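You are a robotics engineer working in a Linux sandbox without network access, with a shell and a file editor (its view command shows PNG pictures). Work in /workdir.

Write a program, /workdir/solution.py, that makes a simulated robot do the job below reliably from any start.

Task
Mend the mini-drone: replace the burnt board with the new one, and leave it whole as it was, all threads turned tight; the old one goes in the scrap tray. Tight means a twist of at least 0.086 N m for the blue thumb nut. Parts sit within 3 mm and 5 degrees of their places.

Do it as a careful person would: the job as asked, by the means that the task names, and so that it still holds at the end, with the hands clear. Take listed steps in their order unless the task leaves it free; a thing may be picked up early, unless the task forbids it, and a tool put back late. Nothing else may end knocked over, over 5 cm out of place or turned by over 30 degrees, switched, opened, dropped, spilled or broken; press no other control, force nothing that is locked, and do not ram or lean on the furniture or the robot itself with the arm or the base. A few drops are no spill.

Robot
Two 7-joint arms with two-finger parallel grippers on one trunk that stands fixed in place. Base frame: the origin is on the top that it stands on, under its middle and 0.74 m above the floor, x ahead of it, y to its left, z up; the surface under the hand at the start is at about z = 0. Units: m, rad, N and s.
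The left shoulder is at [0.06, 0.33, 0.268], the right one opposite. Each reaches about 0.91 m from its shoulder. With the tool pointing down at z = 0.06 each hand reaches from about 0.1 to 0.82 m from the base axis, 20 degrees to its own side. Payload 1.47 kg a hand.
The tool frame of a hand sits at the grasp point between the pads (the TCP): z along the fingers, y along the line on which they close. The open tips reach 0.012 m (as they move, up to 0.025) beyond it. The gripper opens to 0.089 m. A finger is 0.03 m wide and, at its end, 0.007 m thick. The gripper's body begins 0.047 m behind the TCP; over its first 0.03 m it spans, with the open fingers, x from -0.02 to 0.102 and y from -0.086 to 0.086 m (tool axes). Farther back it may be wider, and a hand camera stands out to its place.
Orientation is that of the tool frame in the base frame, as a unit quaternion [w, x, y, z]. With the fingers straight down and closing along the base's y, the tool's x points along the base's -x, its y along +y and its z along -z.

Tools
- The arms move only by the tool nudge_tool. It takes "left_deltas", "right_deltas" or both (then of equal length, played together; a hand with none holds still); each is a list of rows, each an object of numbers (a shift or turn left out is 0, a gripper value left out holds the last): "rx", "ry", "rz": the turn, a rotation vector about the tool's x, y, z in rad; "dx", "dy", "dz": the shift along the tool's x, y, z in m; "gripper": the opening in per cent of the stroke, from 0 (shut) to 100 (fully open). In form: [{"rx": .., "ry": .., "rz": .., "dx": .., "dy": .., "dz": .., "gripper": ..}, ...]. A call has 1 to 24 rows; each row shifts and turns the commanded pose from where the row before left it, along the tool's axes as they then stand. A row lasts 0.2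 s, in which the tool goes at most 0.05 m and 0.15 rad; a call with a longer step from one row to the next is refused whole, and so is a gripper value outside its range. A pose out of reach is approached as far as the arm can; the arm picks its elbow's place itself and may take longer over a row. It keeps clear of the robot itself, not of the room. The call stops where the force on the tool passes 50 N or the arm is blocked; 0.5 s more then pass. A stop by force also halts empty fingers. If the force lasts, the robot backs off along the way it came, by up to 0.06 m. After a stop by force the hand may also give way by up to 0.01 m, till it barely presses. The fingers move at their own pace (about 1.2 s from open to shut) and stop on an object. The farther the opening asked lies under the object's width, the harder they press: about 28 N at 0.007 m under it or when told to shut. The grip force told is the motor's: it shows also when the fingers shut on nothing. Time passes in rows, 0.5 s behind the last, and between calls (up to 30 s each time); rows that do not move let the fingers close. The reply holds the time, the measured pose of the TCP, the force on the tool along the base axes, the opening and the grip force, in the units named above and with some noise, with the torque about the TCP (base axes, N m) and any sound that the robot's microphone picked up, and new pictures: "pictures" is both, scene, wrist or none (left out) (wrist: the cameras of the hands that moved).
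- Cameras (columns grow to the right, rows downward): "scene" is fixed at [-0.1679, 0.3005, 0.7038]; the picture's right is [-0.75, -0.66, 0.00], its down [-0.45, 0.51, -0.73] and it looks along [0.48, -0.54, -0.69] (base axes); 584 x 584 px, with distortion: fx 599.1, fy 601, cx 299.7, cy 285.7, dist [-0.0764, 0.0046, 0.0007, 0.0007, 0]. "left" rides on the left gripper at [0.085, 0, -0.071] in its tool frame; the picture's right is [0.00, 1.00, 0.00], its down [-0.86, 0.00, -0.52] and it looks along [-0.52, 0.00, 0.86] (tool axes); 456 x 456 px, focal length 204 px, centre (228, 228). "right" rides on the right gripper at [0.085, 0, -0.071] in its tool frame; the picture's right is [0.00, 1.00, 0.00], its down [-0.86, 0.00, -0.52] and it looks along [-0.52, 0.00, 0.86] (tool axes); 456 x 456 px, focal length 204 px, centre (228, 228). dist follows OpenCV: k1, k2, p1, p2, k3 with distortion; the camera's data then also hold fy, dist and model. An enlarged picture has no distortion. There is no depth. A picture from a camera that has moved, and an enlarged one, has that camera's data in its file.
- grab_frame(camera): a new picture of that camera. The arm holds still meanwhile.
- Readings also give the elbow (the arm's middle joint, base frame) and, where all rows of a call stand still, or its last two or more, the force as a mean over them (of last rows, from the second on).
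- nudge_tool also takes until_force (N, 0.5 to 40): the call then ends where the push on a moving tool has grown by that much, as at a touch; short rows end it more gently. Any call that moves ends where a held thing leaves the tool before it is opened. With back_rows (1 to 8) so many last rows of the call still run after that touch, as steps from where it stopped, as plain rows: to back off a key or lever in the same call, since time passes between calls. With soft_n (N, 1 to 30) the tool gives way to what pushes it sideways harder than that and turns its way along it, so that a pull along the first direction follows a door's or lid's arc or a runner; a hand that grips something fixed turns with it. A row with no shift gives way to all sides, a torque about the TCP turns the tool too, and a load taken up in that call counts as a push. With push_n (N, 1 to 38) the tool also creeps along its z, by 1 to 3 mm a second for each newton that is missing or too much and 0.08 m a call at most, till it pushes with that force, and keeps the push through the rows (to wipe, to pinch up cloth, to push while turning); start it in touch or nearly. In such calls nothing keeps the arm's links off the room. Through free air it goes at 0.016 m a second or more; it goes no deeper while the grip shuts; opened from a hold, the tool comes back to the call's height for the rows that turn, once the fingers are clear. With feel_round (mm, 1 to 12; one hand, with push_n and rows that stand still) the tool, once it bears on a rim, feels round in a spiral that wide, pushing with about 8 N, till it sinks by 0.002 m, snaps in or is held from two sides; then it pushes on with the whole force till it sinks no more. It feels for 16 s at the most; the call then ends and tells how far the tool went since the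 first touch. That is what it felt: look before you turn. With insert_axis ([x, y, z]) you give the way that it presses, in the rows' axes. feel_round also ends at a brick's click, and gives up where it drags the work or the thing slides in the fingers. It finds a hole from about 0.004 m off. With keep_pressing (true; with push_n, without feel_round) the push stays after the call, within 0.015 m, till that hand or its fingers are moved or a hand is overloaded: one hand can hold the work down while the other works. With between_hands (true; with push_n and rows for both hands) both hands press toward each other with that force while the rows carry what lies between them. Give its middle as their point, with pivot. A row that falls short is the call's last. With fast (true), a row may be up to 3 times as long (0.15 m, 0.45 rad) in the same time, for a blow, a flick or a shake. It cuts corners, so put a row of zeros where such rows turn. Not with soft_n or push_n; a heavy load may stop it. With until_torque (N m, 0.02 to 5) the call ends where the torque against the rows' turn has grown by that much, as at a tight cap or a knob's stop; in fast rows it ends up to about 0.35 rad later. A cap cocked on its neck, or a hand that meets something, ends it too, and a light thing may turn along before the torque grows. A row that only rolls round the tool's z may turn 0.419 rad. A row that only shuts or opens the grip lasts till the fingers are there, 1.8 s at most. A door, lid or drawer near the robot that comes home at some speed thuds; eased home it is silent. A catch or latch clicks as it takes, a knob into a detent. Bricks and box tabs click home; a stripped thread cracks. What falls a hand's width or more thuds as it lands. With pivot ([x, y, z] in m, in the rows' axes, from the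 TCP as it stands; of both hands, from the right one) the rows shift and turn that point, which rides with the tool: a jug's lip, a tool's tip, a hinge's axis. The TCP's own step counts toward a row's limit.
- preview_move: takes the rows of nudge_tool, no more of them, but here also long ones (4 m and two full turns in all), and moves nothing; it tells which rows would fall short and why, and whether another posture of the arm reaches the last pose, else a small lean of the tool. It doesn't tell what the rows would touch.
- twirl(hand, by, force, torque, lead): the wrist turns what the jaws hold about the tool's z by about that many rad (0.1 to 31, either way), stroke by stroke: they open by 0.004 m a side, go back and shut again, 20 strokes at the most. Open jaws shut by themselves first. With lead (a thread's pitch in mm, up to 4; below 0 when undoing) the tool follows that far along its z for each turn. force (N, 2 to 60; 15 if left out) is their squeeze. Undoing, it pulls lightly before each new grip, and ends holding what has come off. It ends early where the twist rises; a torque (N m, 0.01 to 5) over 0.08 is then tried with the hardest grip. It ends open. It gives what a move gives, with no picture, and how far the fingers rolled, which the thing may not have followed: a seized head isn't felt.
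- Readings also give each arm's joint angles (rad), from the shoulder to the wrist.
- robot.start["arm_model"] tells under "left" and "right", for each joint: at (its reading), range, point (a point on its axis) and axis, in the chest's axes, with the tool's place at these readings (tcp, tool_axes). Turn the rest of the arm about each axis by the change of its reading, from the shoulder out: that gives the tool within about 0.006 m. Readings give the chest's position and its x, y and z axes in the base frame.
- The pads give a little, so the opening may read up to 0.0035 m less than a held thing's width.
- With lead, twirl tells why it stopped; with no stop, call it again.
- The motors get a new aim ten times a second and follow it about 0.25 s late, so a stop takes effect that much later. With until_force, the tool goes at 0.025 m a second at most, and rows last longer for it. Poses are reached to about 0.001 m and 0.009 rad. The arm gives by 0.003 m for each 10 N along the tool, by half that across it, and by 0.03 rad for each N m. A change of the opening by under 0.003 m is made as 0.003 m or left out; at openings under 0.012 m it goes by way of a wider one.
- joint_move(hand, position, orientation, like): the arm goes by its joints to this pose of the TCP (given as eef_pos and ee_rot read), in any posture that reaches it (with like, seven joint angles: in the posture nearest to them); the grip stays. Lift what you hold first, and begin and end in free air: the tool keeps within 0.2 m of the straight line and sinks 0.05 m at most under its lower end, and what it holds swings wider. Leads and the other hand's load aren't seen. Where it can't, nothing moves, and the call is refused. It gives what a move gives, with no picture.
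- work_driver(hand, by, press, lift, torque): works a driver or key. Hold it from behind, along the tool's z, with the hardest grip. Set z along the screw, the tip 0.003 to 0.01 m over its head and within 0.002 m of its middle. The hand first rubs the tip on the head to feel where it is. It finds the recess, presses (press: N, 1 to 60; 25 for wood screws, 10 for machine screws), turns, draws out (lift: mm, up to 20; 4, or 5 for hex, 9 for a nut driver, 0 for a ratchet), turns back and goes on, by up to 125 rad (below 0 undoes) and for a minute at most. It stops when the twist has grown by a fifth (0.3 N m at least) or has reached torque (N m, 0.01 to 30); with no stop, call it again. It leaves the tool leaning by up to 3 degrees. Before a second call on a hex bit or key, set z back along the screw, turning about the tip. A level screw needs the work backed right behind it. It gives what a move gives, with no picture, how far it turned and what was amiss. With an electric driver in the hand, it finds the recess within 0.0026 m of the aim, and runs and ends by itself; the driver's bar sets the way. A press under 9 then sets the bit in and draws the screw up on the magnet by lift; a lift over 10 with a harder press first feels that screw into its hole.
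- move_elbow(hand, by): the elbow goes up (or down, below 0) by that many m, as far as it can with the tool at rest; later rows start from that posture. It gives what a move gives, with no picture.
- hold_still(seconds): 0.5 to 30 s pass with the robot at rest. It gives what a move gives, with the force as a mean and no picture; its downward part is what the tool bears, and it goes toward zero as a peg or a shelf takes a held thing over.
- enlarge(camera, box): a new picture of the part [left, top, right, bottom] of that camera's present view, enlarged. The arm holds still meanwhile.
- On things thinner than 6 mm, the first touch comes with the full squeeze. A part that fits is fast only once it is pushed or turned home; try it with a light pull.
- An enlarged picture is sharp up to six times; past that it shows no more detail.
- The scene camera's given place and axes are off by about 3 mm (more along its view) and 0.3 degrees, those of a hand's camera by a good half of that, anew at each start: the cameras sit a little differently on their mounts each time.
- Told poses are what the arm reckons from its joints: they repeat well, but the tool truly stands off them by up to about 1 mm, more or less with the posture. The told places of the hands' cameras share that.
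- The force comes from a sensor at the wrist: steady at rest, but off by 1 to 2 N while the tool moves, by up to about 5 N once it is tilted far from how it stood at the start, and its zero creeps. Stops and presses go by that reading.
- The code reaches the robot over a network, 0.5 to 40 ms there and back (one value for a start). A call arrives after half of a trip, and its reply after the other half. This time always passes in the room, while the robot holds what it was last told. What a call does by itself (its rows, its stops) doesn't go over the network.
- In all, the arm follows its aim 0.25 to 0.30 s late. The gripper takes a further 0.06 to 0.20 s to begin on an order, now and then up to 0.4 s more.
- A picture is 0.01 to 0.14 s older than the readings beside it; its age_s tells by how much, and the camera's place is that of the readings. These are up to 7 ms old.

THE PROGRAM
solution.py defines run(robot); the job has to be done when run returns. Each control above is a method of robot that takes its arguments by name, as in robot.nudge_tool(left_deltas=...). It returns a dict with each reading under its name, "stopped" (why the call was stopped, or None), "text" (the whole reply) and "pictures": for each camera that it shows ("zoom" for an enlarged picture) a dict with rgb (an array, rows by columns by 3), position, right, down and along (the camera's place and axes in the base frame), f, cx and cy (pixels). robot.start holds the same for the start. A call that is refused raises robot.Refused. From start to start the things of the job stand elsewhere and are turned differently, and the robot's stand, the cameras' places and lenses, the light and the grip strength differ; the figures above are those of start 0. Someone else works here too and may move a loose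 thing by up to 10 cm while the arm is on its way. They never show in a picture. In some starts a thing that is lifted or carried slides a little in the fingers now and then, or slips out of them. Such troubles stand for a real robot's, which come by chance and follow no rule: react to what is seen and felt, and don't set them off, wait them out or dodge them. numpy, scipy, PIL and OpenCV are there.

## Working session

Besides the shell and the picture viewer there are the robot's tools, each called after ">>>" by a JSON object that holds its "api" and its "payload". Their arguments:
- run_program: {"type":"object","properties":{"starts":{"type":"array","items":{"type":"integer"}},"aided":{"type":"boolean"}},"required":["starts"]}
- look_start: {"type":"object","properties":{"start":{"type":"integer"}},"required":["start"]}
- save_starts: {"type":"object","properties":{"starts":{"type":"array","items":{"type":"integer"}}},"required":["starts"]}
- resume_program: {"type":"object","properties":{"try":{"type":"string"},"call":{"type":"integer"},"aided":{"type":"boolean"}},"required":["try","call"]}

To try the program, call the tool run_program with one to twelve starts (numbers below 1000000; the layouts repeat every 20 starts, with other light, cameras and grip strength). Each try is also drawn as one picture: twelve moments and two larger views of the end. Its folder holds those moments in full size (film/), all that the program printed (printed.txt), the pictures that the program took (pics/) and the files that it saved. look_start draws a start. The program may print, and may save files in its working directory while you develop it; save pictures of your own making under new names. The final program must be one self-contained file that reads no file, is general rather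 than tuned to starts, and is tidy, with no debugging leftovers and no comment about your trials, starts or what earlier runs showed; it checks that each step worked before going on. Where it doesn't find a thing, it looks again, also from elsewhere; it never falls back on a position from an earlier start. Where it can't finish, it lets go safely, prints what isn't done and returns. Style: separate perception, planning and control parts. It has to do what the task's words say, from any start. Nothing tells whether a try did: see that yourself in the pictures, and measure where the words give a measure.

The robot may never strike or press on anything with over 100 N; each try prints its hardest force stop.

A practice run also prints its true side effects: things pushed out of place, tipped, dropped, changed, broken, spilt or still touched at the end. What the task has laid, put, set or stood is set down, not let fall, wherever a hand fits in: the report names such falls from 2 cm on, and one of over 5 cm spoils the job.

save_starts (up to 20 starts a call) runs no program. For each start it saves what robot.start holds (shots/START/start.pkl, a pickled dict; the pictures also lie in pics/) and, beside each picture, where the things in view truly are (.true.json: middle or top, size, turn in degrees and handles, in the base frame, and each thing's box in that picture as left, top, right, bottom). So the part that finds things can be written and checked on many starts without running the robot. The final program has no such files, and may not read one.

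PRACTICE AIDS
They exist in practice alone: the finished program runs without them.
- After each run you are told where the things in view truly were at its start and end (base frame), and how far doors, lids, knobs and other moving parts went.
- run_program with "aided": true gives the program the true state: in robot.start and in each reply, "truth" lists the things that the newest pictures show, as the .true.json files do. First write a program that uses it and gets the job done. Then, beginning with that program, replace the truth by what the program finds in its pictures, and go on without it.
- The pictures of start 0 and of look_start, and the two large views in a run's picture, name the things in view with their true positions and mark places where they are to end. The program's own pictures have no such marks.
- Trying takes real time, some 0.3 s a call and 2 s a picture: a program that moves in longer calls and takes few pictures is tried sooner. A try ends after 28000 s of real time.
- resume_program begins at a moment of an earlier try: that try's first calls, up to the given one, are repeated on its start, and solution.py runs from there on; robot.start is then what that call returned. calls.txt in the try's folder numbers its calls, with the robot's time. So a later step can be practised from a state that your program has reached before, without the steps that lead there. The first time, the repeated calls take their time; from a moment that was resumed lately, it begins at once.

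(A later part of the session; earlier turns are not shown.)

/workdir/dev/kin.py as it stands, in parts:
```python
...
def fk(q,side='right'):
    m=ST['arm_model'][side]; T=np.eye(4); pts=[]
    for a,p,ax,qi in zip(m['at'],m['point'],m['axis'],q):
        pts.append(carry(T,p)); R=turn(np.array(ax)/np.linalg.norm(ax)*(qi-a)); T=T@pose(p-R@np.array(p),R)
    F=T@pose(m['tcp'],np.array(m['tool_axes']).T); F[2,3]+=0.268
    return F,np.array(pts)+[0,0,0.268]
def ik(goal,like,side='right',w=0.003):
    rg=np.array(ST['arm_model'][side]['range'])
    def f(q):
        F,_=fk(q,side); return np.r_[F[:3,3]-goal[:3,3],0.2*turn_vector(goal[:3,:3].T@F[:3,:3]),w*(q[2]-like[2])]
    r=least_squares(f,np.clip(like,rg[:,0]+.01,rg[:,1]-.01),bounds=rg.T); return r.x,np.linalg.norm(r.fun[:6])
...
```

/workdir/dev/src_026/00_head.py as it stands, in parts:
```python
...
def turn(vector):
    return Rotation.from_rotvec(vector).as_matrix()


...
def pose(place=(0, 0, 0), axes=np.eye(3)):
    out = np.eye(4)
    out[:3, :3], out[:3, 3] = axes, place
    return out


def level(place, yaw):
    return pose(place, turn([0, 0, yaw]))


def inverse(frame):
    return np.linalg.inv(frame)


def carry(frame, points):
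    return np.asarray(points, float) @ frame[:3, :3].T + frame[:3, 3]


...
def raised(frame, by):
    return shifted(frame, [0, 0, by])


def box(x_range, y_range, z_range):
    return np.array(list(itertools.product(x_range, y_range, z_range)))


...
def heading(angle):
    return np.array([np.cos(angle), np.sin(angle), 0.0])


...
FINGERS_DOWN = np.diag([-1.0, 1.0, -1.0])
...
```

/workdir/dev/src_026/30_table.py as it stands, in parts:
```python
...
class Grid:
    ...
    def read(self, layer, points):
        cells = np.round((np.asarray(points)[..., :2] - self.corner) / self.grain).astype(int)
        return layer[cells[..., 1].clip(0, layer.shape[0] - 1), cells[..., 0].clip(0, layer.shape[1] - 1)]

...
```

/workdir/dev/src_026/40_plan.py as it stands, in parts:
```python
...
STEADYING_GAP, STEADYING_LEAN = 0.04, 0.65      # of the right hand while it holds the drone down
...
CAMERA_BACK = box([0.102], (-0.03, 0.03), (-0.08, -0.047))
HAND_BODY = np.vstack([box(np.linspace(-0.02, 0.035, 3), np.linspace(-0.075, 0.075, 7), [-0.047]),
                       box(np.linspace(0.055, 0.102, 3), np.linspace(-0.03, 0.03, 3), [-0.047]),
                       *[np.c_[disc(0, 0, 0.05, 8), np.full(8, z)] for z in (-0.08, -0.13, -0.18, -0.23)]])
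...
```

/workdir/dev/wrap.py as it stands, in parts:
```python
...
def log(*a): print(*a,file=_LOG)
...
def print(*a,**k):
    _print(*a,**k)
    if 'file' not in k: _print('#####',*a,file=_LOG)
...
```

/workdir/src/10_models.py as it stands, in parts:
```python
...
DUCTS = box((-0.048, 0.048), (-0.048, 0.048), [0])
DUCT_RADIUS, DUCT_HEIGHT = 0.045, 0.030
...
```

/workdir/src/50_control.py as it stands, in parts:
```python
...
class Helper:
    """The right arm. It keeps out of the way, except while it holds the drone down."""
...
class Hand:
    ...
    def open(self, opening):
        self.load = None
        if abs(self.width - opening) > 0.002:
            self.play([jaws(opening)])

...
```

View /workdir/runs/039_start103/film.png

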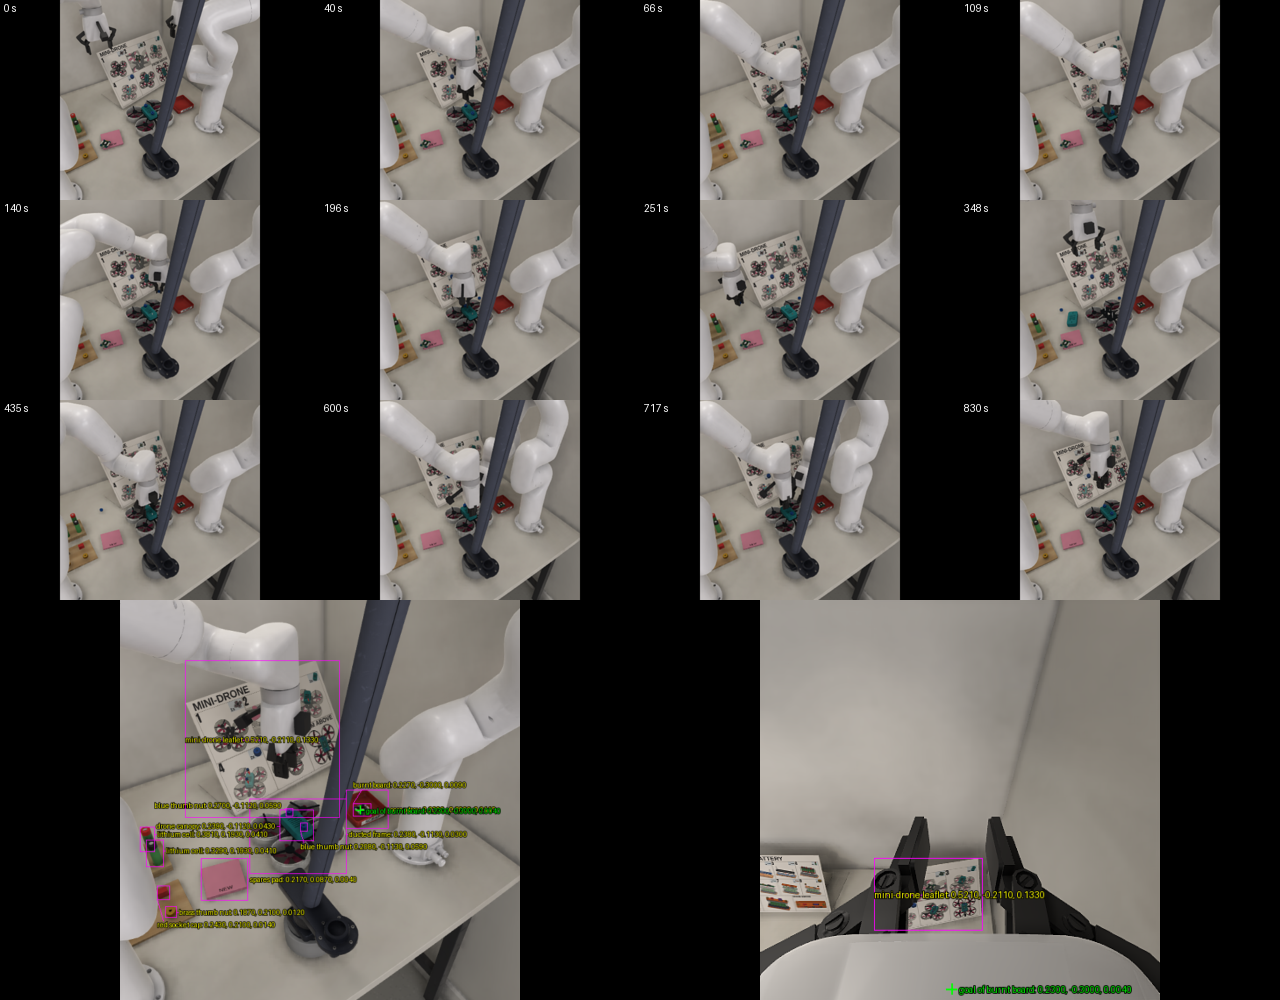

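```bash
cd /workdir; cat dev/ctx.sh; dev/ctx.sh 039_start113 'missed' 45 | cut -c1-230
```

```text
#!/bin/sh
# ctx.sh RUN 'message regex' BEFORE [truth regex] [AFTER] [COLS]: log before the first such message
sed 's/stops so far: [0-9]*, the hardest at [0-9]* N//; s/; the commanded pose is now the measured one//; s/ T \[[^]]*\]//; s/np.float64//' runs/$1/log.txt | grep -v ' preview [0-9]* ok' | awk -v keep="${4:-NONE}" '/^ +truth/{ if($0 !~ keep) next; if(last[$2 $3 $4]==$0) next; last[$2 $3 $4]=$0 } {print}' | grep -m1 -B$3 -A${5:-0} "$2" | cut -c1-${6:-170}
305 enlarge {'camera': 'left', 'box': [171, 86, 280, 195]}
306 nudge 7   t=473.5 [0.1606, -0.1232, 0.1685] q7 -0.003 w 0.026 F [-0.16, -0.8, 0.21] 
    go [-0.2, 0.0, -0.5, -0.1, 0.0, -0.1]
307 enlarge {'camera': 'left', 'box': [180, 160, 272, 252]}
    fit thumb nut 1 from [160.4 -122.5 55.7] y90.0 t0.0 to [160.5 -123.8 55.7] y88.7 t0.0 0.69 
    fit thumb nut 2 from [160.5 -123.8 55.7] y88.7 t0.0 to [160.6 -124.0 57.1] y83.4 t0.0 0.77 
    fit canopy 2 from [191.0 -116.1 33.0] y-166.7 t0.0 to [191.1 -116.4 33.2] y-166.7 t0.0 1.0 
    seat_error [0.5134 3.8861 0.    ]
##### done: put on the first nut
308 move_ 0  {'hand': 'left', 'by': 0.2} t=474.4 [0.1606, -0.1233, 0.1685] q7 -0.003 [1.4, 0.1, -0.0, 2.2, 0.0, 0.9, -0.0] E [0.074, 0.264, 0.558] w 0.026 F [-0.3, -0.6, 
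310 nudge 11   t=477.2 [0.3025, 0.0103, 0.1168] q7 -0.417 w 0.026 F [-0.05, -0.9, 0.21] 
    go [-0.1, 0.6, 0.8, -0.0, 0.1, 0.2]
311 enlarge {'camera': 'left', 'box': [186, 99, 266, 179]}
312 nudge 7   t=479.1 [0.3161, -0.0487, 0.1163] q7 -0.4 w 0.026 F [-0.12, -0.56, 0.24] 
    go [0.4, 0.1, 0.3, 0.1, 0.0, 0.1]
313 enlarge {'camera': 'left', 'box': [189, 168, 265, 244]}
    fit thumb nut 2 from [314.3 -46.9 0.0] y90.0 t0.0 to [314.5 -48.0 -0.8] y88.4 t0.0 0.72 
    fit thumb nut 2 from [314.3 -46.9 12.0] y90.0 t180.0 to [314.7 -48.7 15.8] y88.4 t180.0 0.65 
    fit thumb nut 2 from [310.1 -46.9 1.8] y90.0 t45.0 to [308.8 -48.3 5.4] y96.3 t61.4 0.34 
    fit thumb nut 2 from [311.3 -49.9 1.8] y99.7 t45.0 to [311.3 -52.2 7.6] y103.5 t52.7 0.27 
    fit thumb nut 2 from [314.3 -51.2 1.8] y90.0 t45.0 to [314.6 -53.4 6.9] y71.5 t53.7 0.29 
    fit thumb nut 2 from [317.3 -49.9 1.8] y80.3 t45.0 to [318.1 -51.8 7.0] y85.1 t52.2 0.25 
    fit thumb nut 2 from [318.5 -46.9 1.8] y90.0 t45.0 to [319.5 -46.6 3.4] y104.2 t48.9 0.2 
    fit thumb nut 2 from [317.3 -43.9 1.8] y99.7 t45.0 to [319.0 -43.9 1.2] y101.4 t52.3 0.27 
    fit thumb nut 2 from [314.3 -42.7 1.8] y90.0 t45.0 to [313.5 -41.6 0.4] y90.3 t48.4 0.44 
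    fit thumb nut 2 from [311.3 -43.9 1.8] y80.3 t45.0 to [309.7 -44.6 5.9] y71.6 t67.6 0.4 
    fit thumb nut 2 from [308.3 -46.9 6.0] y90.0 t90.0 to [308.5 -46.6 6.1] y79.1 t71.5 0.4 
    fit thumb nut 2 from [310.1 -51.2 6.0] y135.0 t90.0 to [310.1 -52.4 9.7] y145.2 t105.7 0.32 
    fit thumb nut 2 from [314.3 -52.9 6.0] y105.4 t90.0 to [314.5 -54.1 5.7] y-68.0 t100.5 0.45 
    fit thumb nut 2 from [318.5 -51.2 6.0] y45.0 t90.0 to [318.8 -52.0 6.4] y27.6 t108.2 0.4 
    fit thumb nut 2 from [320.3 -46.9 6.0] y90.0 t90.0 to [320.7 -48.2 10.5] y87.0 t111.9 0.34 
    fit thumb nut 2 from [318.5 -42.7 6.0] y135.0 t90.0 to [318.6 -43.2 6.6] y123.9 t75.9 0.42 
    fit thumb nut 2 from [314.3 -40.9 6.0] y129.6 t90.0 to [314.2 -41.7 6.5] y124.4 t75.5 0.39 
    fit thumb nut 2 from [310.1 -42.7 6.0] y45.0 t90.0 to [310.0 -43.6 6.4] y61.7 t74.8 0.39 
315 nudge 20   t=484.3 [0.3144, -0.0476, 0.0828] q7 -2.232 E [0.109, 0.238, 0.5469] w 0.026 F [-0.12, -0.74, -0.08] 
    go [-0.1, 0.4, 0.3, -0.0, 0.1, 0.1]
316 hold_ 0  {'seconds': 0.5} t=485.3 [0.3144, -0.0476, 0.0828] q7 -2.232 E [0.109, 0.238, 0.5469] w 0.026 F [-0.22, -0.58, 0.1] 
    weight 0.26
317 enlarge {'camera': 'left', 'box': [188, 186, 264, 262]}
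    fit thumb nut 1 from [314.5 -48.0 0.0] y88.4 t0.0 to [314.7 -48.9 -0.0] y88.4 t0.0 0.96 
318 nudge 7   t=487.3 [0.3148, -0.0483, 0.0418] q7 -2.255 w 0.026 F [-0.09, -0.68, 0.2] 
    go [0.1, 0.6, 0.7, 0.0, 0.1, 0.2]
319 nudge 10  {'until_force': 3.0} t=489.8 [0.3152, -0.0492, 0.0271] q7 -2.262 w 0.026 F [-0.1, -0.8, 0.0] 
    held_as [ 0.5889 -0.     27.1   ] -0.1
320 nudge 1 [0]  t=491.1 [0.3152, -0.0492, 0.0271] q7 -2.262 w 0.0 F [-0.06, -0.72, 0.1] 
##### put on the second nut: the fingers missed the second nut
```

```bash
cd /workdir; ls runs/039_start103/film; python - <<'E'
import cv2,glob,numpy as np
fs=sorted(glob.glob('runs/039_start103/film/*'))
ims=[cv2.imread(f) for f in fs]
print([i.shape for i in ims][:2])
t=[cv2.resize(i[60:330,70:340],(320,320)) for i in ims[:12]]
cv2.imwrite('view/a.png',np.vstack([np.hstack(t[k:k+4]) for k in (0,4,8)]))
E
dev/ctx.sh 039_start113 'missed' 0 NONE 70 | grep -v "fit thumb" | cut -c1-200 | head -40
```

```text
00_0s.png
01_40s.png
02_66s.png
03_109s.png
04_140s.png
05_196s.png
06_251s.png
07_348s.png
08_435s.png
09_600s.png
10_717s.png
11_830s.png
[(400, 640, 3), (400, 640, 3)]
##### put on the second nut: the fingers missed the second nut
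321 nudge 1 [9]  t=492.3 [0.3151, -0.0492, 0.0271] q7 -2.262 w 0.008 F [-0.07, -0.77, 0.09] 
322 nudge 10   t=494.8 [0.3146, -0.0487, 0.1357] q7 -2.204 w 0.008 F [-0.2, -0.5, 0.3] 
323 move_ 0  {'hand': 'left', 'by': 0.2} t=495.7 [0.3147, -0.0487, 0.1355] q7 -2.204 [1.1, 0.1, -0.2, 2.2, 0.0, 0.8, -2.2] E [0.0989, 0.2651, 0.5558] w 0.008 F [-0.1, -0.
325 nudge 7   t=497.6 [0.3749, -0.0503, 0.1165] q7 -2.33 w 0.008 F [0.07, -0.86, 0.22] 
    go [0.3, 0.5, 0.5, 0.1, 0.1, 0.1]
326 enlarge {'camera': 'left', 'box': [185, 100, 265, 180]}
327 nudge 7   t=499.6 [0.3143, -0.0493, 0.1163] q7 -2.206 w 0.008 F [-0.04, -0.61, 0.33] 
    go [-0.4, -0.4, 0.3, -0.1, -0.1, 0.1]
328 enlarge {'camera': 'left', 'box': [189, 168, 265, 244]}
329 nudge 1 [100]  t=501.7 [0.3143, -0.0493, 0.1162] q7 -2.206 w 0.0888 F [-0.04, -0.65, 0.33] 
330 nudge 18   t=505.8 [0.3001, -0.0488, 0.3299] q7 -0.56 E [0.072, 0.3139, 0.565] w 0.0888 F [0.01, -0.61, 0.26] 
    go [0.1, 1.2, -0.1, 0.0, 0.3, -0.0]
331 grab_frame {'camera': 'left'}
332 nudge 16   t=509.6 [0.3296, -0.0795, 0.3299] q7 0.99 E [0.0952, 0.2769, 0.559] w 0.0888 F [-0.16, -0.58, 0.33] 
    go [-0.4, 0.5, -0.1, -0.1, 0.1, -0.0]
333 grab_frame {'camera': 'left'}
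    survey ('[189.0 -114.5 33.0] y-165.0 t0.0', '[226.7 -301.1 12.0] y86.8 t0.0', '[264.5 90.9 8.0] y108.4 t0.0')
    candidates [[289.0, 30.0, 2.0]]
335 nudge 13   t=515.7 [0.2287, 0.0304, 0.1173] q7 1.056 E [0.0489, 0.3469, 0.5649] w 0.0888 F [0.17, -0.77, 0.23] 
    go [-0.1, 0.2, -0.7, -0.0, 0.1, -0.2]
336 enlarge {'camera': 'left', 'box': [187, 100, 267, 180]}
337 nudge 7   t=517.7 [0.2886, 0.0303, 0.1171] q7 0.929 w 0.0888 F [0.11, -0.79, 0.41] 
    go [-0.1, 0.1, -0.9, -0.0, 0.0, -0.2]
338 enlarge {'camera': 'left', 'box': [189, 169, 265, 245]}
340 nudge 1 [29]  t=520.0 [0.2886, 0.0303, 0.1171] q7 0.929 w 0.0264 F [-0.16, -0.77, 0.45] 
341 nudge 18   t=524.1 [0.2886, 0.0296, 0.0823] q7 -0.637 E [0.0849, 0.3, 0.5631] w 0.0264 F [0.2, -0.8, 0.21] 
    go [-0.2, 0.9, -0.2, -0.0, 0.2, -0.0]
342 hold_ 0  {'seconds': 0.5} t=525.1 [0.2886, 0.0296, 0.0823] q7 -0.637 E [0.0849, 0.3, 0.5631] w 0.0264 F [0.06, -0.57, 0.47] 
    weight -0.37
343 enlarge {'camera': 'left', 'box': [188, 185, 264, 261]}
344 nudge 7   t=527.1 [0.289, 0.0292, 0.0414] q7 -0.665 w 0.0264 F [0.13, -0.62, 0.21] 
    go [0.1, 0.4, 0.3, 0.0, 0.1, 0.1]
345 nudge 10  {'until_force': 3.0} t=529.7 [0.2891, 0.0287, 0.0271] q7 -0.675 w 0.0264 F [0.0, -0.5, 0.3] 
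```

View /workdir/view/a.png

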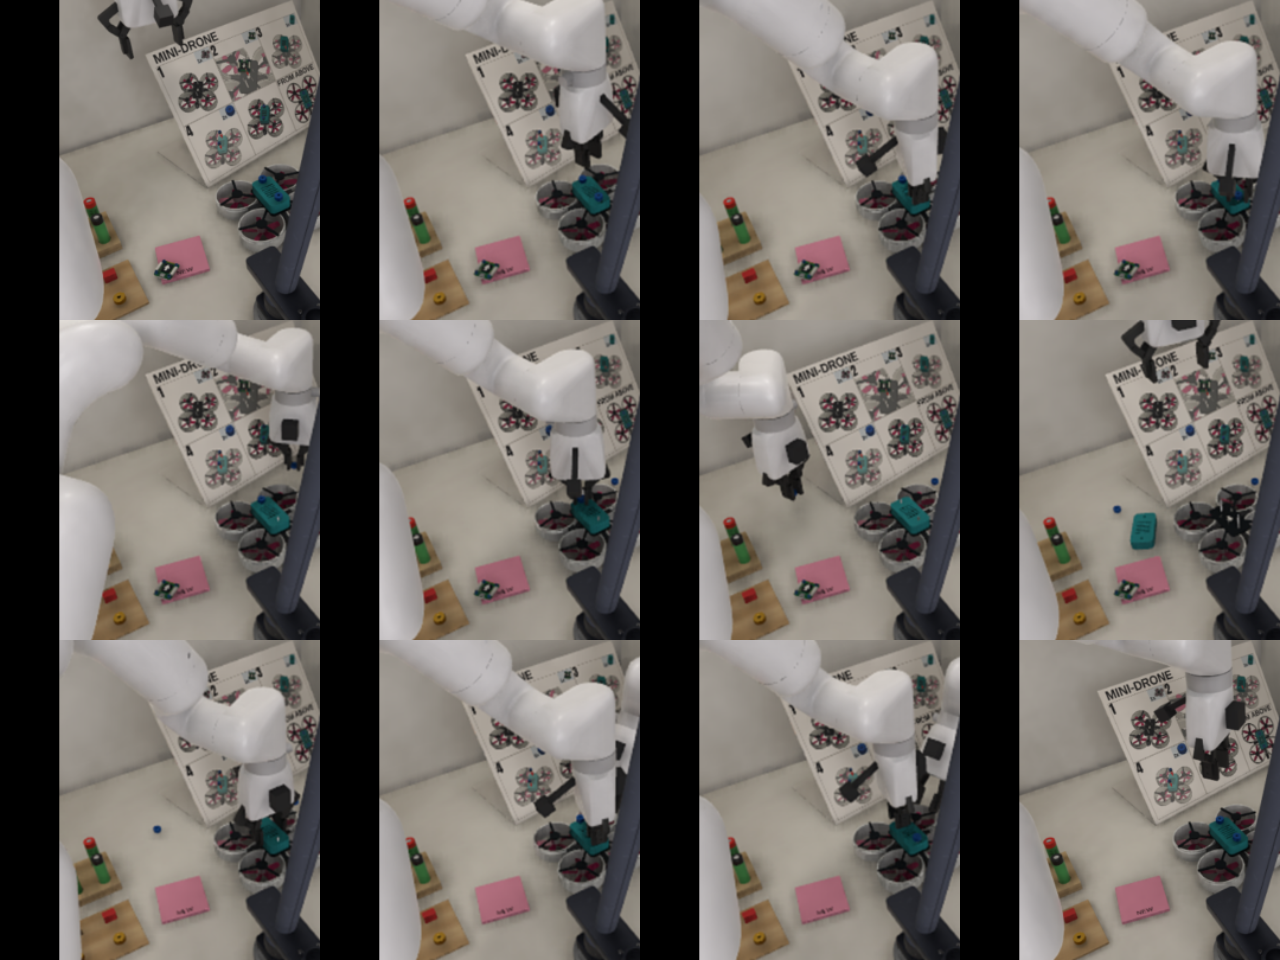

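```bash
cd /workdir; sed -n 684,735p runs/039_start103/log.txt | grep -v "fit \|preview" | sed 's/stops so far: [0-9]*, the hardest at [0-9]* N//; s/ T \[[^]]*\]//' | cut -c1-330; grep -n "joint_move\|right" runs/039_start103/calls.txt | cut -c1-260 | head -20
```

```text
##### done: put on the second nut
335 move_ 0  {'hand': 'left', 'by': 0.2} t=517.9 [0.2684, -0.1109, 0.1685] q7 0.035 [0.8, 0.1, 0.3, 2.1, -0.0, 0.9, 0.0] E [0.107, 0.255, 0.5521] w 0.0257 F [-1.0, -0.2, -0.3] left hand out of reach, approached as far as the arm can: row 1
337 nudge 8   t=520.1 [0.2124, -0.0581, 0.1534] q7 0.038 w 0.0257 F [-0.5, -0.33, -0.42] 
    go [0.5, 0.2, 0.4, 0.1, 0.0, 0.1]
338 enlarge {'camera': 'left', 'box': [148, 62, 305, 219]}
339 nudge 7   t=522.2 [0.2375, -0.1124, 0.1534] q7 0.098 w 0.0257 F [-0.63, -0.09, -0.43] 
    go [0.1, 0.2, 0.4, 0.0, 0.0, 0.1]
340 enlarge {'camera': 'left', 'box': [160, 140, 293, 273]}
341 nudge 10   t=524.9 [0.2375, 0.0579, 0.1829] q7 -0.037 w 0.0257 F [-0.56, -0.07, -0.5] 
    go [-0.1, 0.1, -0.1, -0.0, 0.0, -0.0]
342 joint 0  {'hand': 'right', 'position': [0.3008694321856579, -0.1974817907028984, 0.17818380725121793]} t=527.3 [0.2374, 0.0579, 0.1829] q7 -0.037 [0.8, -0.5, 0.2, 2.6, 0.1, 1.0, -0.0] E [-0.0061, 0.38, 0.5539] w 0.0257 F [-0.4, -0.3, -0.6]  [0.3007, -0.1971, 0.1777] [1.1, 1.1, 0.4]
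343 nudge 0  {'until_force': 8} t=532.7 [0.2375, 0.058, 0.1829] q7 -0.037 E [-0.0059, 0.3812, 0.554] w 0.0257 F [-0.4, -0.1, -0.8] right joints allow a turn about the tool's z of: [2.443, -3.84] [0.3009, -0.1972, 0.0831] [1.3, 0.9, 0.3]
344 nudge 0  {'until_force': 3} t=536.6 [0.2375, 0.058, 0.1829] q7 -0.037 E [-0.0059, 0.3812, 0.554] w 0.0257 F [-0.6, -0.2, -0.6] right joints allow a turn about the tool's z of: [2.443, -3.665] | stopped in row 17 (right hand): the force on the tool changed by as much as was asked; the commanded pose now lies on the row's line
345 nudge 0  {'push_n': 10, 'keep_pressing': True, 'insert_axis': [0.6051864057360395, -0.0, 0.7960837985490559]} t=538.4 [0.2374, 0.058, 0.1829] q7 -0.037 E [-0.0059, 0.3812, 0.554] w 0.0257 F [-0.44, -0.33, -0.61] right joints allow a turn about the tool's z of: [2.443, -3.665] [0.3014, -0.1973, 0.0607] [0.3, 1.6, 10.3]
347 nudge 21   t=543.2 [0.2055, -0.1125, 0.1398] q7 2.672 E [0.1039, 0.2592, 0.5541] w 0.0257 F [-0.22, -0.32, -0.64]  [0.3018, -0.1972, 0.0606] [-0.8, 1.4, 10.6]
    go [-1.2, 0.5, 0.3, -0.3, 0.1, 0.1]
348 hold_ 0  {'seconds': 0.5} t=544.2 [0.2055, -0.1125, 0.1397] q7 2.672 E [0.1039, 0.2592, 0.5541] w 0.0257 F [-0.33, -0.2, -0.57]  [0.3018, -0.1972, 0.0606] [-0.6, 1.3, 10.6]
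    weight 0.33
349 enlarge {'camera': 'left', 'box': [189, 186, 265, 262]}
350 nudge 7   t=546.3 [0.2058, -0.1131, 0.0983] q7 2.726 w 0.0257 F [-0.56, -0.65, -0.5]  [0.3018, -0.1972, 0.0606] [-0.5, 1.4, 10.7]
    go [-1.0, 0.4, 0.2, -0.3, 0.1, 0.1]
351 nudge 10  {'until_force': 3.0} t=548.9 [0.2052, -0.1134, 0.0837] q7 2.749 w 0.0257 F [-0.5, -0.8, -0.3]  [0.3018, -0.1972, 0.0606] [-0.6, 1.6, 10.7]
    roll_room (array([-2.6,  2.6]), array([-2.6,  2.6]))
354 nudge 2 [29]  t=549.9 [0.2053, -0.1135, 0.0841] q7 2.758 w 0.0257 F [-0.8, -0.6, -0.5]  [0.3018, -0.1972, 0.0606] [-0.5, 1.4, 10.7]
355 nudge 1 [0]  t=551.3 [0.2069, -0.1135, 0.0846] q7 2.758 w 0.0155 F [0.88, -1.29, -0.4]  [0.3018, -0.1972, 0.0606] [-0.4, 1.5, 10.5]
356 nudge 14  {'until_torque': 0.09} t=554.7 [0.2066, -0.1132, 0.0838] q7 -1.939 E [0.2779, 0.28, 0.4648] w 0.0155 F [1.6, -1.6, 1.3]  [0.3018, -0.1969, 0.0606] [-0.5, 2.3, 10.7]
357 nudge 1   t=555.5 [0.2066, -0.1132, 0.0838] q7 -1.939 w 0.0155 F [1.7, -1.3, 1.1]  [0.3018, -0.1969, 0.0606] [-0.5, 2.3, 10.7]
    stroke (False, 3.42)
358 nudge 14 [29]  t=559.6 [0.2061, -0.1128, 0.0832] q7 2.742 E [0.1272, 0.2349, 0.5419] w 0.0257 F [-0.7, -0.6, -0.4]  [0.3018, -0.1969, 0.0606] [-0.5, 2.3, 10.6]
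359 nudge 1 [0]  t=560.8 [0.2071, -0.1131, 0.0837] q7 2.735 w 0.0155 F [0.93, -1.1, -0.36]  [0.3017, -0.197, 0.0607] [0.1, 3.4, 10.4]
360 nudge 14  {'until_torque': 0.09} t=564.6 [0.2062, -0.1135, 0.0831] q7 -1.95 E [0.2771, 0.2801, 0.4649] w 0.0155 F [0.1, 0.3, 2.1]  [0.3016, -0.197, 0.0607] [-0.2, 3.6, 10.5]
361 nudge 1   t=565.4 [0.2062, -0.1135, 0.0831] q7 -1.948 w 0.0155 F [0.0, -0.7, -0.1]  [0.3016, -0.197, 0.0607] [-0.1, 3.3, 10.7]
    stroke (False, 2.84)
362 nudge 14 [29]  t=569.3 [0.2062, -0.1133, 0.0829] q7 2.74 E [0.1282, 0.235, 0.5421] w 0.0257 F [-0.4, -0.2, -0.4]  [0.3016, -0.197, 0.0607] [-0.2, 3.4, 10.5]
363 nudge 1 [0]  t=570.7 [0.2067, -0.1134, 0.0828] q7 2.74 w 0.0155 F [0.53, -0.67, -0.64]  [0.3016, -0.1971, 0.0607] [-0.2, 3.1, 10.5]
364 nudge 14  {'until_torque': 0.09} t=574.1 [0.2059, -0.1135, 0.0824] q7 -1.937 E [0.2801, 0.2799, 0.4622] w 0.0155 F [0.0, -0.1, 1.1]  [0.3015, -0.197, 0.0607] [-0.3, 3.3, 10.7]
365 nudge 1   t=574.9 [0.2059, -0.1135, 0.0824] q7 -1.936 w 0.0155 F [0.0, -0.8, -0.4]  [0.3015, -0.197, 0.0607] [-0.3, 3.3, 10.6]
    stroke (False, 2.26)
366 nudge 14 [29]  t=578.9 [0.2061, -0.113, 0.082] q7 2.742 E [0.1298, 0.234, 0.5409] w 0.0257 F [-0.3, -0.3, -0.6]  [0.3015, -0.197, 0.0607] [-0.2, 3.2, 10.7]
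367 nudge 1 [0]  t=580.5 [0.2064, -0.1131, 0.082] q7 2.733 w 0.0155 F [0.22, -0.75, -0.59]  [0.3017, -0.1971, 0.0606] [-0.7, 1.2, 10.7]
368 nudge 14  {'until_torque': 0.09} t=584.3 [0.2059, -0.1129, 0.0815] q7 -1.944 E [0.2769, 0.2788, 0.465] w 0.0155 F [0.8, 2.2, 4.3]  [0.3015, -0.197, 0.0607] [0.3, 2.4, 11.3]
4:4 5.7 s joint_move
342:342 527.3 s joint_move
490:490 812.0 s joint_move
```

```bash
cd /workdir; cat layouts.txt | cut -c1-220 | head -24; cat dev/kin.py | head -60; cat dev/hold.py | head -60
```

```text
==  0 [0.4627, -0.0097, 0.3131] [0.3123, -0.341, 0.2608] [0.0, 0.0, 1.0, 0.0] [0.0, 0.0, 1.0, 0.0] [-0.0, 0.0, 0.2679] [-0.1679  0.3005  0.7038] [ 0.4817 -0.5445 -0.6866] 599.1
    blue thumb nut [0.174, -0.119, 0.059] [0.016, 0.016, 0.012] -78.0 0
    blue thumb nut [0.235, -0.106, 0.059] [0.016, 0.016, 0.012] -78.0 0
    burnt board [0.205, -0.113, 0.038] [0.034, 0.034, 0.009] -78.0 0
    cell stand [0.355, 0.245, 0.009] [0.15, 0.1, 0.018] -90.0 0
    drone canopy [0.205, -0.113, 0.043] [0.045, 0.084, 0.02] -78.0 0
    ducted frame [0.204, -0.113, 0.03] [0.19, 0.19, 0.06] -78.0 0
    lithium cell [0.329, 0.193, 0.041] [0.021, 0.021, 0.07] -90.0 180
    lithium cell [0.329, 0.245, 0.041] [0.021, 0.021, 0.07] -90.0 180
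    lithium cell [0.381, 0.193, 0.041] [0.021, 0.021, 0.07] -90.0 0
    lithium cell [0.381, 0.245, 0.041] [0.021, 0.021, 0.07] -90.0 0
    lithium cell [0.381, 0.297, 0.041] [0.021, 0.021, 0.07] -90.0 180
    mini-drone leaflet [0.525, -0.149, 0.133] [0.42, 0.193, 0.265] -94.0 0
    new board [0.353, -0.087, 0.005] [0.034, 0.034, 0.009] 112.0 0
    scrap tray [0.23, -0.3, 0.011] [0.1, 0.1, 0.022] -93.0 0
    spares pad [0.23, 0.06, 0.004] [0.085, 0.085, 0.008] -86.0 0
==  1 [0.3845, -0.0744, 0.3534] [0.325, -0.3943, 0.358] [0.0, -0.001, 1.0, 0.0] [0.0, -0.001, 1.0, 0.0] [0.0, -0.0001, 0.2679] [ 0.0159 -0.0737  0.9555] [ 0.2662 -0.0365 -0.9632] 714.3
    blue thumb nut [0.154, -0.177, 0.059] [0.016, 0.016, 0.012] -92.0 0
    blue thumb nut [0.216, -0.18, 0.059] [0.016, 0.016, 0.012] -92.0 0
    burnt board [0.185, -0.179, 0.038] [0.034, 0.034, 0.009] -92.0 0
    cell stand [0.355, 0.195, 0.009] [0.15, 0.1, 0.018] -90.0 0
    drone canopy [0.185, -0.179, 0.043] [0.045, 0.084, 0.02] -92.0 0
    ducted frame [0.184, -0.179, 0.03] [0.19, 0.19, 0.06] -92.0 0
    lithium cell [0.329, 0.143, 0.041] [0.021, 0.021, 0.07] -90.0 180
exec(open('/workdir/dev/lib.py').read())
from scipy.optimize import least_squares
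ST=pickle.load(open('/workdir/shots/0/start.pkl','rb'))
def fk(q,side='right'):
    m=ST['arm_model'][side]; T=np.eye(4); pts=[]
    for a,p,ax,qi in zip(m['at'],m['point'],m['axis'],q):
        pts.append(carry(T,p)); R=turn(np.array(ax)/np.linalg.norm(ax)*(qi-a)); T=T@pose(p-R@np.array(p),R)
    F=T@pose(m['tcp'],np.array(m['tool_axes']).T); F[2,3]+=0.268
    return F,np.array(pts)+[0,0,0.268]
def ik(goal,like,side='right',w=0.003):
    rg=np.array(ST['arm_model'][side]['range'])
    def f(q):
        F,_=fk(q,side); return np.r_[F[:3,3]-goal[:3,3],0.2*turn_vector(goal[:3,:3].T@F[:3,:3]),w*(q[2]-like[2])]
    r=least_squares(f,np.clip(like,rg[:,0]+.01,rg[:,1]-.01),bounds=rg.T); return r.x,np.linalg.norm(r.fun[:6])
def hold_pose(c,az,tilt):
    # camera outward (toward az), wrist leaning toward az; lowest edge of closed tips at c
    A=turn([0,0,az])@turn([0,tilt,0])@np.diag([1.,-1,-1])
    return pose(np.array(c)-A@[0.015,0,0.0243],A)
if False:
    print(fk([0,-0.7,0,1.3,0,1.2,0])[0])
    for d in [(0.185,-0.179),(0.189,-0.147),(0.191,-0.119),(0.25,-0.125),(0.352,-0.105)]:
      for az in (-20,-45,-70,-90):
        a=np.radians(az); c=np.r_[d,0.034]+[0.048,-0.048,0]+0.045*heading(a)
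        g=hold_pose(c,a,0.55); q,e=ik(g,[0.3,-0.3,0,2.6,0,1,0]); p=fk(q)[1]
        print(d,az,q,round(e,4),'elbow',p[3],'wrist',p[5],'D',np.linalg.norm(p[5]-p[0]).round(3))
import sys,re,glob,numpy as np
for f in sorted(glob.glob(f'/workdir/runs/{sys.argv[1]}_start*/log.txt')):
    seg=[];out=[];n=0;stops=0
    for l in open(f):
        if 'keep_pressing' in l: seg=[]; n=1; stops=0
        m=re.search(r't=[\d.]+ (\[[^]]*\]) q7.*(\[[^]]*\]) (\[[^]]*\])\s*$',l)
        if n and m:
            L,R,F=map(lambda s:np.array(eval(s)),m.groups())
            if L[2]<0.09: seg.append((L,R,F))
            stops+='torque grew' in l
        if l.startswith('#####') and seg:
            L,R,F=map(np.array,zip(*seg)); out.append(f"L{((L[-1]-L[0])[:2]*1e3).round()} R{((R[-1]-R[0])*1e3).round()} F{F[:,:2].mean(0).round()} n{len(seg)} s{stops}"); seg=[]; stops=0
    print(f.split('/')[-2],' | '.join(out))
```

```bash
cd /workdir; cat > dev/d18.py <<'E'
import cv2,glob,numpy as np,sys
for d in sorted(sum([glob.glob(f'/workdir/runs/{r}_start*') for r in sys.argv[1:]],[])):
    fs=sorted(glob.glob(d+'/film/*'))
    g=[cv2.imread(f,0) for f in fs]
    p=cv2.goodFeaturesToTrack(g[0],600,0.02,4)
    out=[]
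    for k in (len(g)-1,):
        q,st,err=cv2.calcOpticalFlowPyrLK(g[0],g[k],p,None,winSize=(15,15),maxLevel=2)
        b,st2,_=cv2.calcOpticalFlowPyrLK(g[k],g[0],q,None,winSize=(15,15),maxLevel=2)
        ok=(st[:,0]>0)&(st2[:,0]>0)&(np.linalg.norm(b-p,axis=2)[:,0]<0.3)&(err[:,0]<9)
        m=np.linalg.norm(q-p,axis=2)[:,0]
        mv=ok&(m>0.8)
        print(d.split('/')[-1],'still',(ok&~mv).sum(),'moved',mv.sum(),'med',np.round(np.median(m[mv]),1) if mv.any() else 0)
E
python dev/d18.py 025 026 027 039 | column -c 200
```

```text
bash: column: command not found
Exception ignored on flushing sys.stdout:
BrokenPipeError: [Errno 32] Broken pipe
```

```bash
cd /workdir; cat dev/lib.py | head -40; grep leaflet layouts.txt | cut -c1-120 | column -c 240; python - <<'E'
import pickle
s=pickle.load(open('/workdir/shots/3/start.pkl','rb'))
print(s['arm_model']['right'])
E
```

```text
import json,glob,sys,pickle,os
for _f in sorted(glob.glob('/workdir/src/*.py')): exec(open(_f).read())
np.set_printoptions(precision=2,suppress=True,linewidth=190)
def pic(run,n):
    ns=[int(l.split()[0]) for l in open(f'/workdir/runs/{run}/log.txt') if re.match(r'\d+ (enlarge|grab_frame)',l)]
    f=sorted((x for x in glob.glob(f'/workdir/runs/{run}/pics/*.png') if '/000_' not in x),key=lambda x:int(os.path.basename(x).split('_')[0]))[-len(ns):][ns.index(n)]; j=json.load(open(f[:-4]+'.json')); j['rgb']=cv2.imread(f)[...,::-1].copy(); return j
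def P(F): return f"[{F[0,3]*1e3:.2f} {F[1,3]*1e3:.2f} {F[2,3]*1e3:.2f}] y{np.degrees(yaw_of(F)):.1f} t{np.degrees(tilt_of(F)):.1f}"
def calls(run):
    out={}
    for l in open(f'/workdir/runs/{run}/log.txt'):
        m=re.match(r'(\d+) .*t=([\d.]+) (\[[^\]]*\])',l)
        if m: out[int(m.group(1))]=np.array(eval(m.group(3)))
    return out
def overlay(view,model,F,scale=1):
    im=cv2.resize(view.rgb.clip(0,255).astype('u1'),None,fx=scale,fy=scale)
    e=find_edges(view,model,F,0.8*MM); ok=e[3]&(abs(edge_misses(view,F,e))<0.25e-3)
    for p,o in zip(view.project(carry(F,e[0])),ok): cv2.circle(im,tuple(((p+.5)*scale).astype(int)),1,(0,255,0) if o else (255,0,0),-1)
    return im
def show(ims,cols=4,name='a'):
    ims=list(ims); h,w=ims[0].shape[:2]; ims=[cv2.resize(i.clip(0,255).astype('u1'),(w,h)) for i in ims]
    while len(ims)%cols and len(ims)>cols: ims.append(np.zeros_like(ims[0]))
    cv2.imwrite(f'/workdir/view/{name}.png',np.vstack([np.hstack(ims[i:i+cols]) for i in range(0,len(ims),cols)])[...,::-1])
{'at': [-0.98576, -1.11841, 0.5215, 2.62847, 0.46461, 1.57237, 2.4021], 'range': [[-3.05433, 3.05433], [-2.02458, 2.05949], [-3.05433, 3.05433], [-0.05236, 3.15905], [-3.05433, 3.05433], [-1.65806, 3.10669], [-3.05433, 3.05433]], 'point': [[0.06, -0.33, 0.0], [0.06, -0.33, 0.0], [-0.0855, -0.1103, 0.1281], [-0.0527, -0.1125, 0.1691], [0.2238, -0.3173, 0.239], [0.2238, -0.3173, 0.239], [0.28, -0.3685, 0.1421]], 'axis': [[0.0, 0.0, 1.0], [0.8337, 0.5522, 0.0], [-0.4967, 0.7498, 0.4372], [0.6026, 0.6604, -0.448], [0.7394, -0.6733, 0.002], [0.6733, 0.7394, 0.0], [0.0004, -0.0003, -1.0]], 'slides': [False, False, False, False, False, False, False], 'tcp': [0.28, -0.3686, -0.0077], 'tool_axes': [[-1.0, -0.0007, -0.0004], [-0.0007, 1.0, -0.0003], [0.0004, -0.0003, -1.0]]}bash: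 column: command not found
```

```bash
cd /workdir; python dev/d18.py 025 026 027 039 | paste - - - ; grep leaflet layouts.txt | cut -c24-120 | paste - - 
```

```text
025_start20 still 49 moved 58 med 2.9	025_start21 still 88 moved 5 med 1.6	025_start22 still 127 moved 37 med 1.2
025_start23 still 109 moved 42 med 3.0	025_start24 still 75 moved 26 med 2.4	025_start25 still 290 moved 56 med 1.6
025_start26 still 46 moved 38 med 4.1	025_start27 still 123 moved 41 med 1.2	025_start28 still 68 moved 19 med 2.2
025_start29 still 344 moved 57 med 4.0	025_start30 still 169 moved 30 med 1.1	025_start31 still 111 moved 10 med 1.3
026_start32 still 108 moved 23 med 1.4	026_start33 still 145 moved 47 med 2.1	026_start34 still 147 moved 56 med 2.9
026_start35 still 129 moved 58 med 1.5	026_start36 still 268 moved 26 med 1.1	026_start37 still 93 moved 22 med 2.0
026_start38 still 175 moved 44 med 2.6	026_start39 still 127 moved 47 med 3.4	026_start41 still 210 moved 46 med 1.8
026_start44 still 78 moved 25 med 2.7	026_start49 still 334 moved 42 med 2.7	026_start64 still 96 moved 5 med 1.2
027_start100 still 122 moved 54 med 2.9	027_start101 still 129 moved 1 med 1.3	027_start102 still 69 moved 38 med 1.6
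027_start103 still 51 moved 106 med 14.2	027_start104 still 199 moved 19 med 1.7	027_start105 still 211 moved 29 med 1.1
027_start106 still 76 moved 65 med 1.7	027_start107 still 71 moved 8 med 1.8	027_start108 still 44 moved 15 med 1.6
027_start109 still 280 moved 45 med 1.5	027_start110 still 163 moved 58 med 4.0	027_start111 still 91 moved 9 med 1.7
039_start103 still 75 moved 106 med 4.1	039_start112 still 120 moved 19 med 1.8	039_start113 still 141 moved 37 med 2.1
[0.525, -0.149, 0.133] [0.42, 0.193, 0.265] -94.0 0	[0.543, -0.163, 0.133] [0.42, 0.193, 0.265] -89.0 0
[0.569, -0.115, 0.133] [0.42, 0.193, 0.265] -90.0 0	[0.509, -0.219, 0.133] [0.42, 0.193, 0.265] -77.0 0
[0.461, -0.208, 0.133] [0.42, 0.193, 0.265] -93.0 0	[0.61, -0.151, 0.133] [0.42, 0.193, 0.265] -89.0 0
[0.548, -0.091, 0.133] [0.42, 0.193, 0.265] -86.0 0	[0.568, -0.152, 0.133] [0.42, 0.193, 0.265] -82.0 0
[0.564, -0.056, 0.133] [0.42, 0.193, 0.265] -91.0 0	[0.531, -0.173, 0.133] [0.42, 0.193, 0.265] -99.0 0
[0.541, -0.186, 0.133] [0.42, 0.193, 0.265] -87.0 0	[0.55, -0.087, 0.133] [0.42, 0.193, 0.265] -93.0 0
[0.501, -0.173, 0.133] [0.42, 0.193, 0.265] -104.0 0	[0.459, -0.155, 0.133] [0.42, 0.193, 0.265] -88.0 0
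[0.538, -0.121, 0.133] [0.42, 0.193, 0.265] -82.0 0	[0.611, -0.158, 0.133] [0.42, 0.193, 0.265] -90.0 0
[0.527, -0.13, 0.133] [0.42, 0.193, 0.265] -89.0 0	[0.582, -0.128, 0.133] [0.42, 0.193, 0.265] -93.0 0
[0.525, -0.055, 0.133] [0.42, 0.193, 0.265] -90.0 0	[0.569, -0.115, 0.133] [0.42, 0.193, 0.265] -90.0 0
```

```bash
cd /workdir; cat > dev/d19.py <<'E'
exec(open('/workdir/dev/kin.py').read())
LEAF=[(eval(re.search(r'\[[^]]*\]',l).group(0)),float(l.split()[-2])) for l in open('/workdir/layouts.txt') if 'mini-drone leaflet' in l]
def gap(points,k):
    (x,y,_),yaw=LEAF[k%20]
    F=level([x,y,0],np.radians(yaw+90))@pose([-0.0965,0,0],turn([0,np.radians(90-63),0]))
    p=carry(inverse(F),points)
    d=np.c_[p[:,0],np.maximum(abs(p[:,1])-0.21,0),np.maximum(p[:,2]-0.297,0)]
    g=np.linalg.norm(d,axis=1)*np.where((d[:,1:]==0).all(1)&(p[:,0]>0),-1,1)
    return g.min(),points[g.argmin()]
BODY=np.vstack([HAND_BODY,CAMERA_BACK,box((-0.015,0.015),(-0.03,0.03),[0.024])])
if __name__=='__main__':
  for f in sorted(sum([glob.glob(f'/workdir/runs/{r}_start*/log.txt') for r in sys.argv[1:]],[])):
    k=int(re.search(r'start(\d+)',f).group(1)); pos=None
    for l in open(f):
        m=re.search(r"'hand': 'right', 'position': (\[[^]]*\])",l)
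        if m and eval(m.group(1))[2]<0.3: pos=np.array(eval(m.group(1)))
        m=re.search(r"'insert_axis': (\[[^]]*\])",l)
        if m:
            ax=np.array(eval(m.group(1))); p=pos-[0,0,0.12]
            tw=None
            # insert_axis = -tool[2,:3]: only gives the lean; find the direction from the geometry
            d=[eval(x) for x in re.findall(r"survey \('\[([\d.]+) (-?[\d.]+)",open(f).read()) for x in [f"({x[0]},{x[1]})"]][-1]
            yaw=float(re.findall(r"survey \('\[[^]]*\] y(-?[\d.]+)",open(f).read())[-1])
            best=None
            for duct in carry(level([d[0]*1e-3,d[1]*1e-3,0],np.radians(yaw)),DUCTS):
                for t in np.radians(np.arange(-130,41,10)):
                    axes=turn([0,0,t+np.pi])@turn([0,-STEADYING_LEAN,0])@FINGERS_DOWN
                    q=np.array([*duct[:2],DUCT_HEIGHT])+0.0384*heading(t)-axes@[0.015,0,0.024]
                    e=np.linalg.norm(q-p)
                    if best is None or e<best[0]: best=e,t,pose(p,axes)
            _,t,tool=best
            q0=np.array([0,-0.7,0,1.3,0,1.2,0]); q1,e=ik(raised(tool,0.12),Helper.AT_WORK)
            sw=min((gap(carry(fk(q0+s*(q1-q0))[0],BODY),k) for s in np.linspace(0,1,40)),key=lambda g:g[0])
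            g=gap(carry(tool,BODY),k)
            print(f.split('/')[-2],'toward',round(np.degrees(t)),'err',round(best[0]*1e3),'work',round(g[0]*1e3),g[1],'swing',round(sw[0]*1e3),sw[1])
E
python dev/d19.py 025 026 039
```

```text
025_start20 toward -60 err 4 work 62 [ 0.37 -0.26  0.03] swing 88 [ 0.47 -0.27  0.29]
025_start21 toward -40 err 3 work 87 [ 0.38 -0.32  0.06] swing 113 [ 0.46 -0.31  0.28]
025_start22 toward -80 err 5 work 95 [ 0.4  -0.24  0.07] swing 135 [ 0.47 -0.31  0.29]
025_start23 toward -60 err 3 work 48 [ 0.39 -0.22  0.07] swing 86 [ 0.48 -0.29  0.29]
025_start24 toward -60 err 4 work 32 [ 0.34 -0.31  0.03] swing 56 [ 0.44 -0.32  0.28]
025_start25 toward -70 err 6 work 165 [ 0.37 -0.28  0.07] swing 196 [ 0.44 -0.36  0.28]
025_start26 toward -60 err 4 work 88 [ 0.38 -0.27  0.03] swing 116 [ 0.48 -0.27  0.29]
025_start27 toward -70 err 3 work 97 [ 0.41 -0.24  0.07] swing 138 [ 0.48 -0.31  0.29]
025_start28 toward -60 err 3 work 49 [ 0.45 -0.22  0.07] swing 83 [ 0.51 -0.3   0.27]
025_start29 toward -60 err 6 work 56 [ 0.36 -0.32  0.03] swing 82 [ 0.46 -0.33  0.28]
025_start30 toward -50 err 4 work 46 [ 0.41 -0.27  0.03] swing 78 [ 0.5  -0.27  0.26]
025_start31 toward -60 err 0 work 46 [ 0.41 -0.29  0.03] swing 78 [ 0.49 -0.29  0.27]
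026_start32 toward -60 err 2 work 17 [ 0.38 -0.31  0.06] swing 45 [ 0.47 -0.3   0.28]
026_start33 toward -60 err 1 work 32 [ 0.35 -0.27  0.03] swing 57 [ 0.45 -0.27  0.29]
026_start34 toward -60 err 1 work 36 [ 0.45 -0.22  0.07] swing 75 [ 0.52 -0.3   0.27]
026_start35 toward -60 err 6 work 149 [ 0.37 -0.31  0.03] swing 175 [ 0.46 -0.32  0.28]
026_start36 toward -60 err 4 work 48 [ 0.4  -0.28  0.03] swing 77 [ 0.49 -0.28  0.29]
026_start37 toward -50 err 2 work 117 [ 0.38 -0.28  0.06] swing 142 [ 0.46 -0.27  0.28]
026_start38 toward -80 err 3 work 47 [ 0.41 -0.26  0.07] swing 96 [ 0.45 -0.25  0.25]
026_start39 toward -70 err 3 work 28 [ 0.48 -0.24  0.07] swing 70 [ 0.52 -0.31  0.25]
026_start41 toward -40 err 3 work 87 [ 0.38 -0.32  0.06] swing 113 [ 0.47 -0.31  0.3 ]
026_start44 toward -60 err 3 work 34 [ 0.34 -0.31  0.03] swing 58 [ 0.44 -0.32  0.28]
026_start49 toward -60 err 3 work 54 [ 0.37 -0.32  0.03] swing 81 [ 0.46 -0.33  0.28]
026_start64 toward -50 err 3 work 17 [ 0.37 -0.31  0.06] swing 41 [ 0.46 -0.3   0.28]
039_start103 toward -60 err 3 work 46 [ 0.39 -0.21  0.07] swing 83 [ 0.48 -0.28  0.29]
039_start112 toward -60 err 4 work 19 [ 0.38 -0.31  0.06] swing 47 [ 0.47 -0.29  0.28]
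039_start113 toward -60 err 4 work 30 [ 0.35 -0.27  0.03] swing 54 [ 0.45 -0.27  0.29]
```

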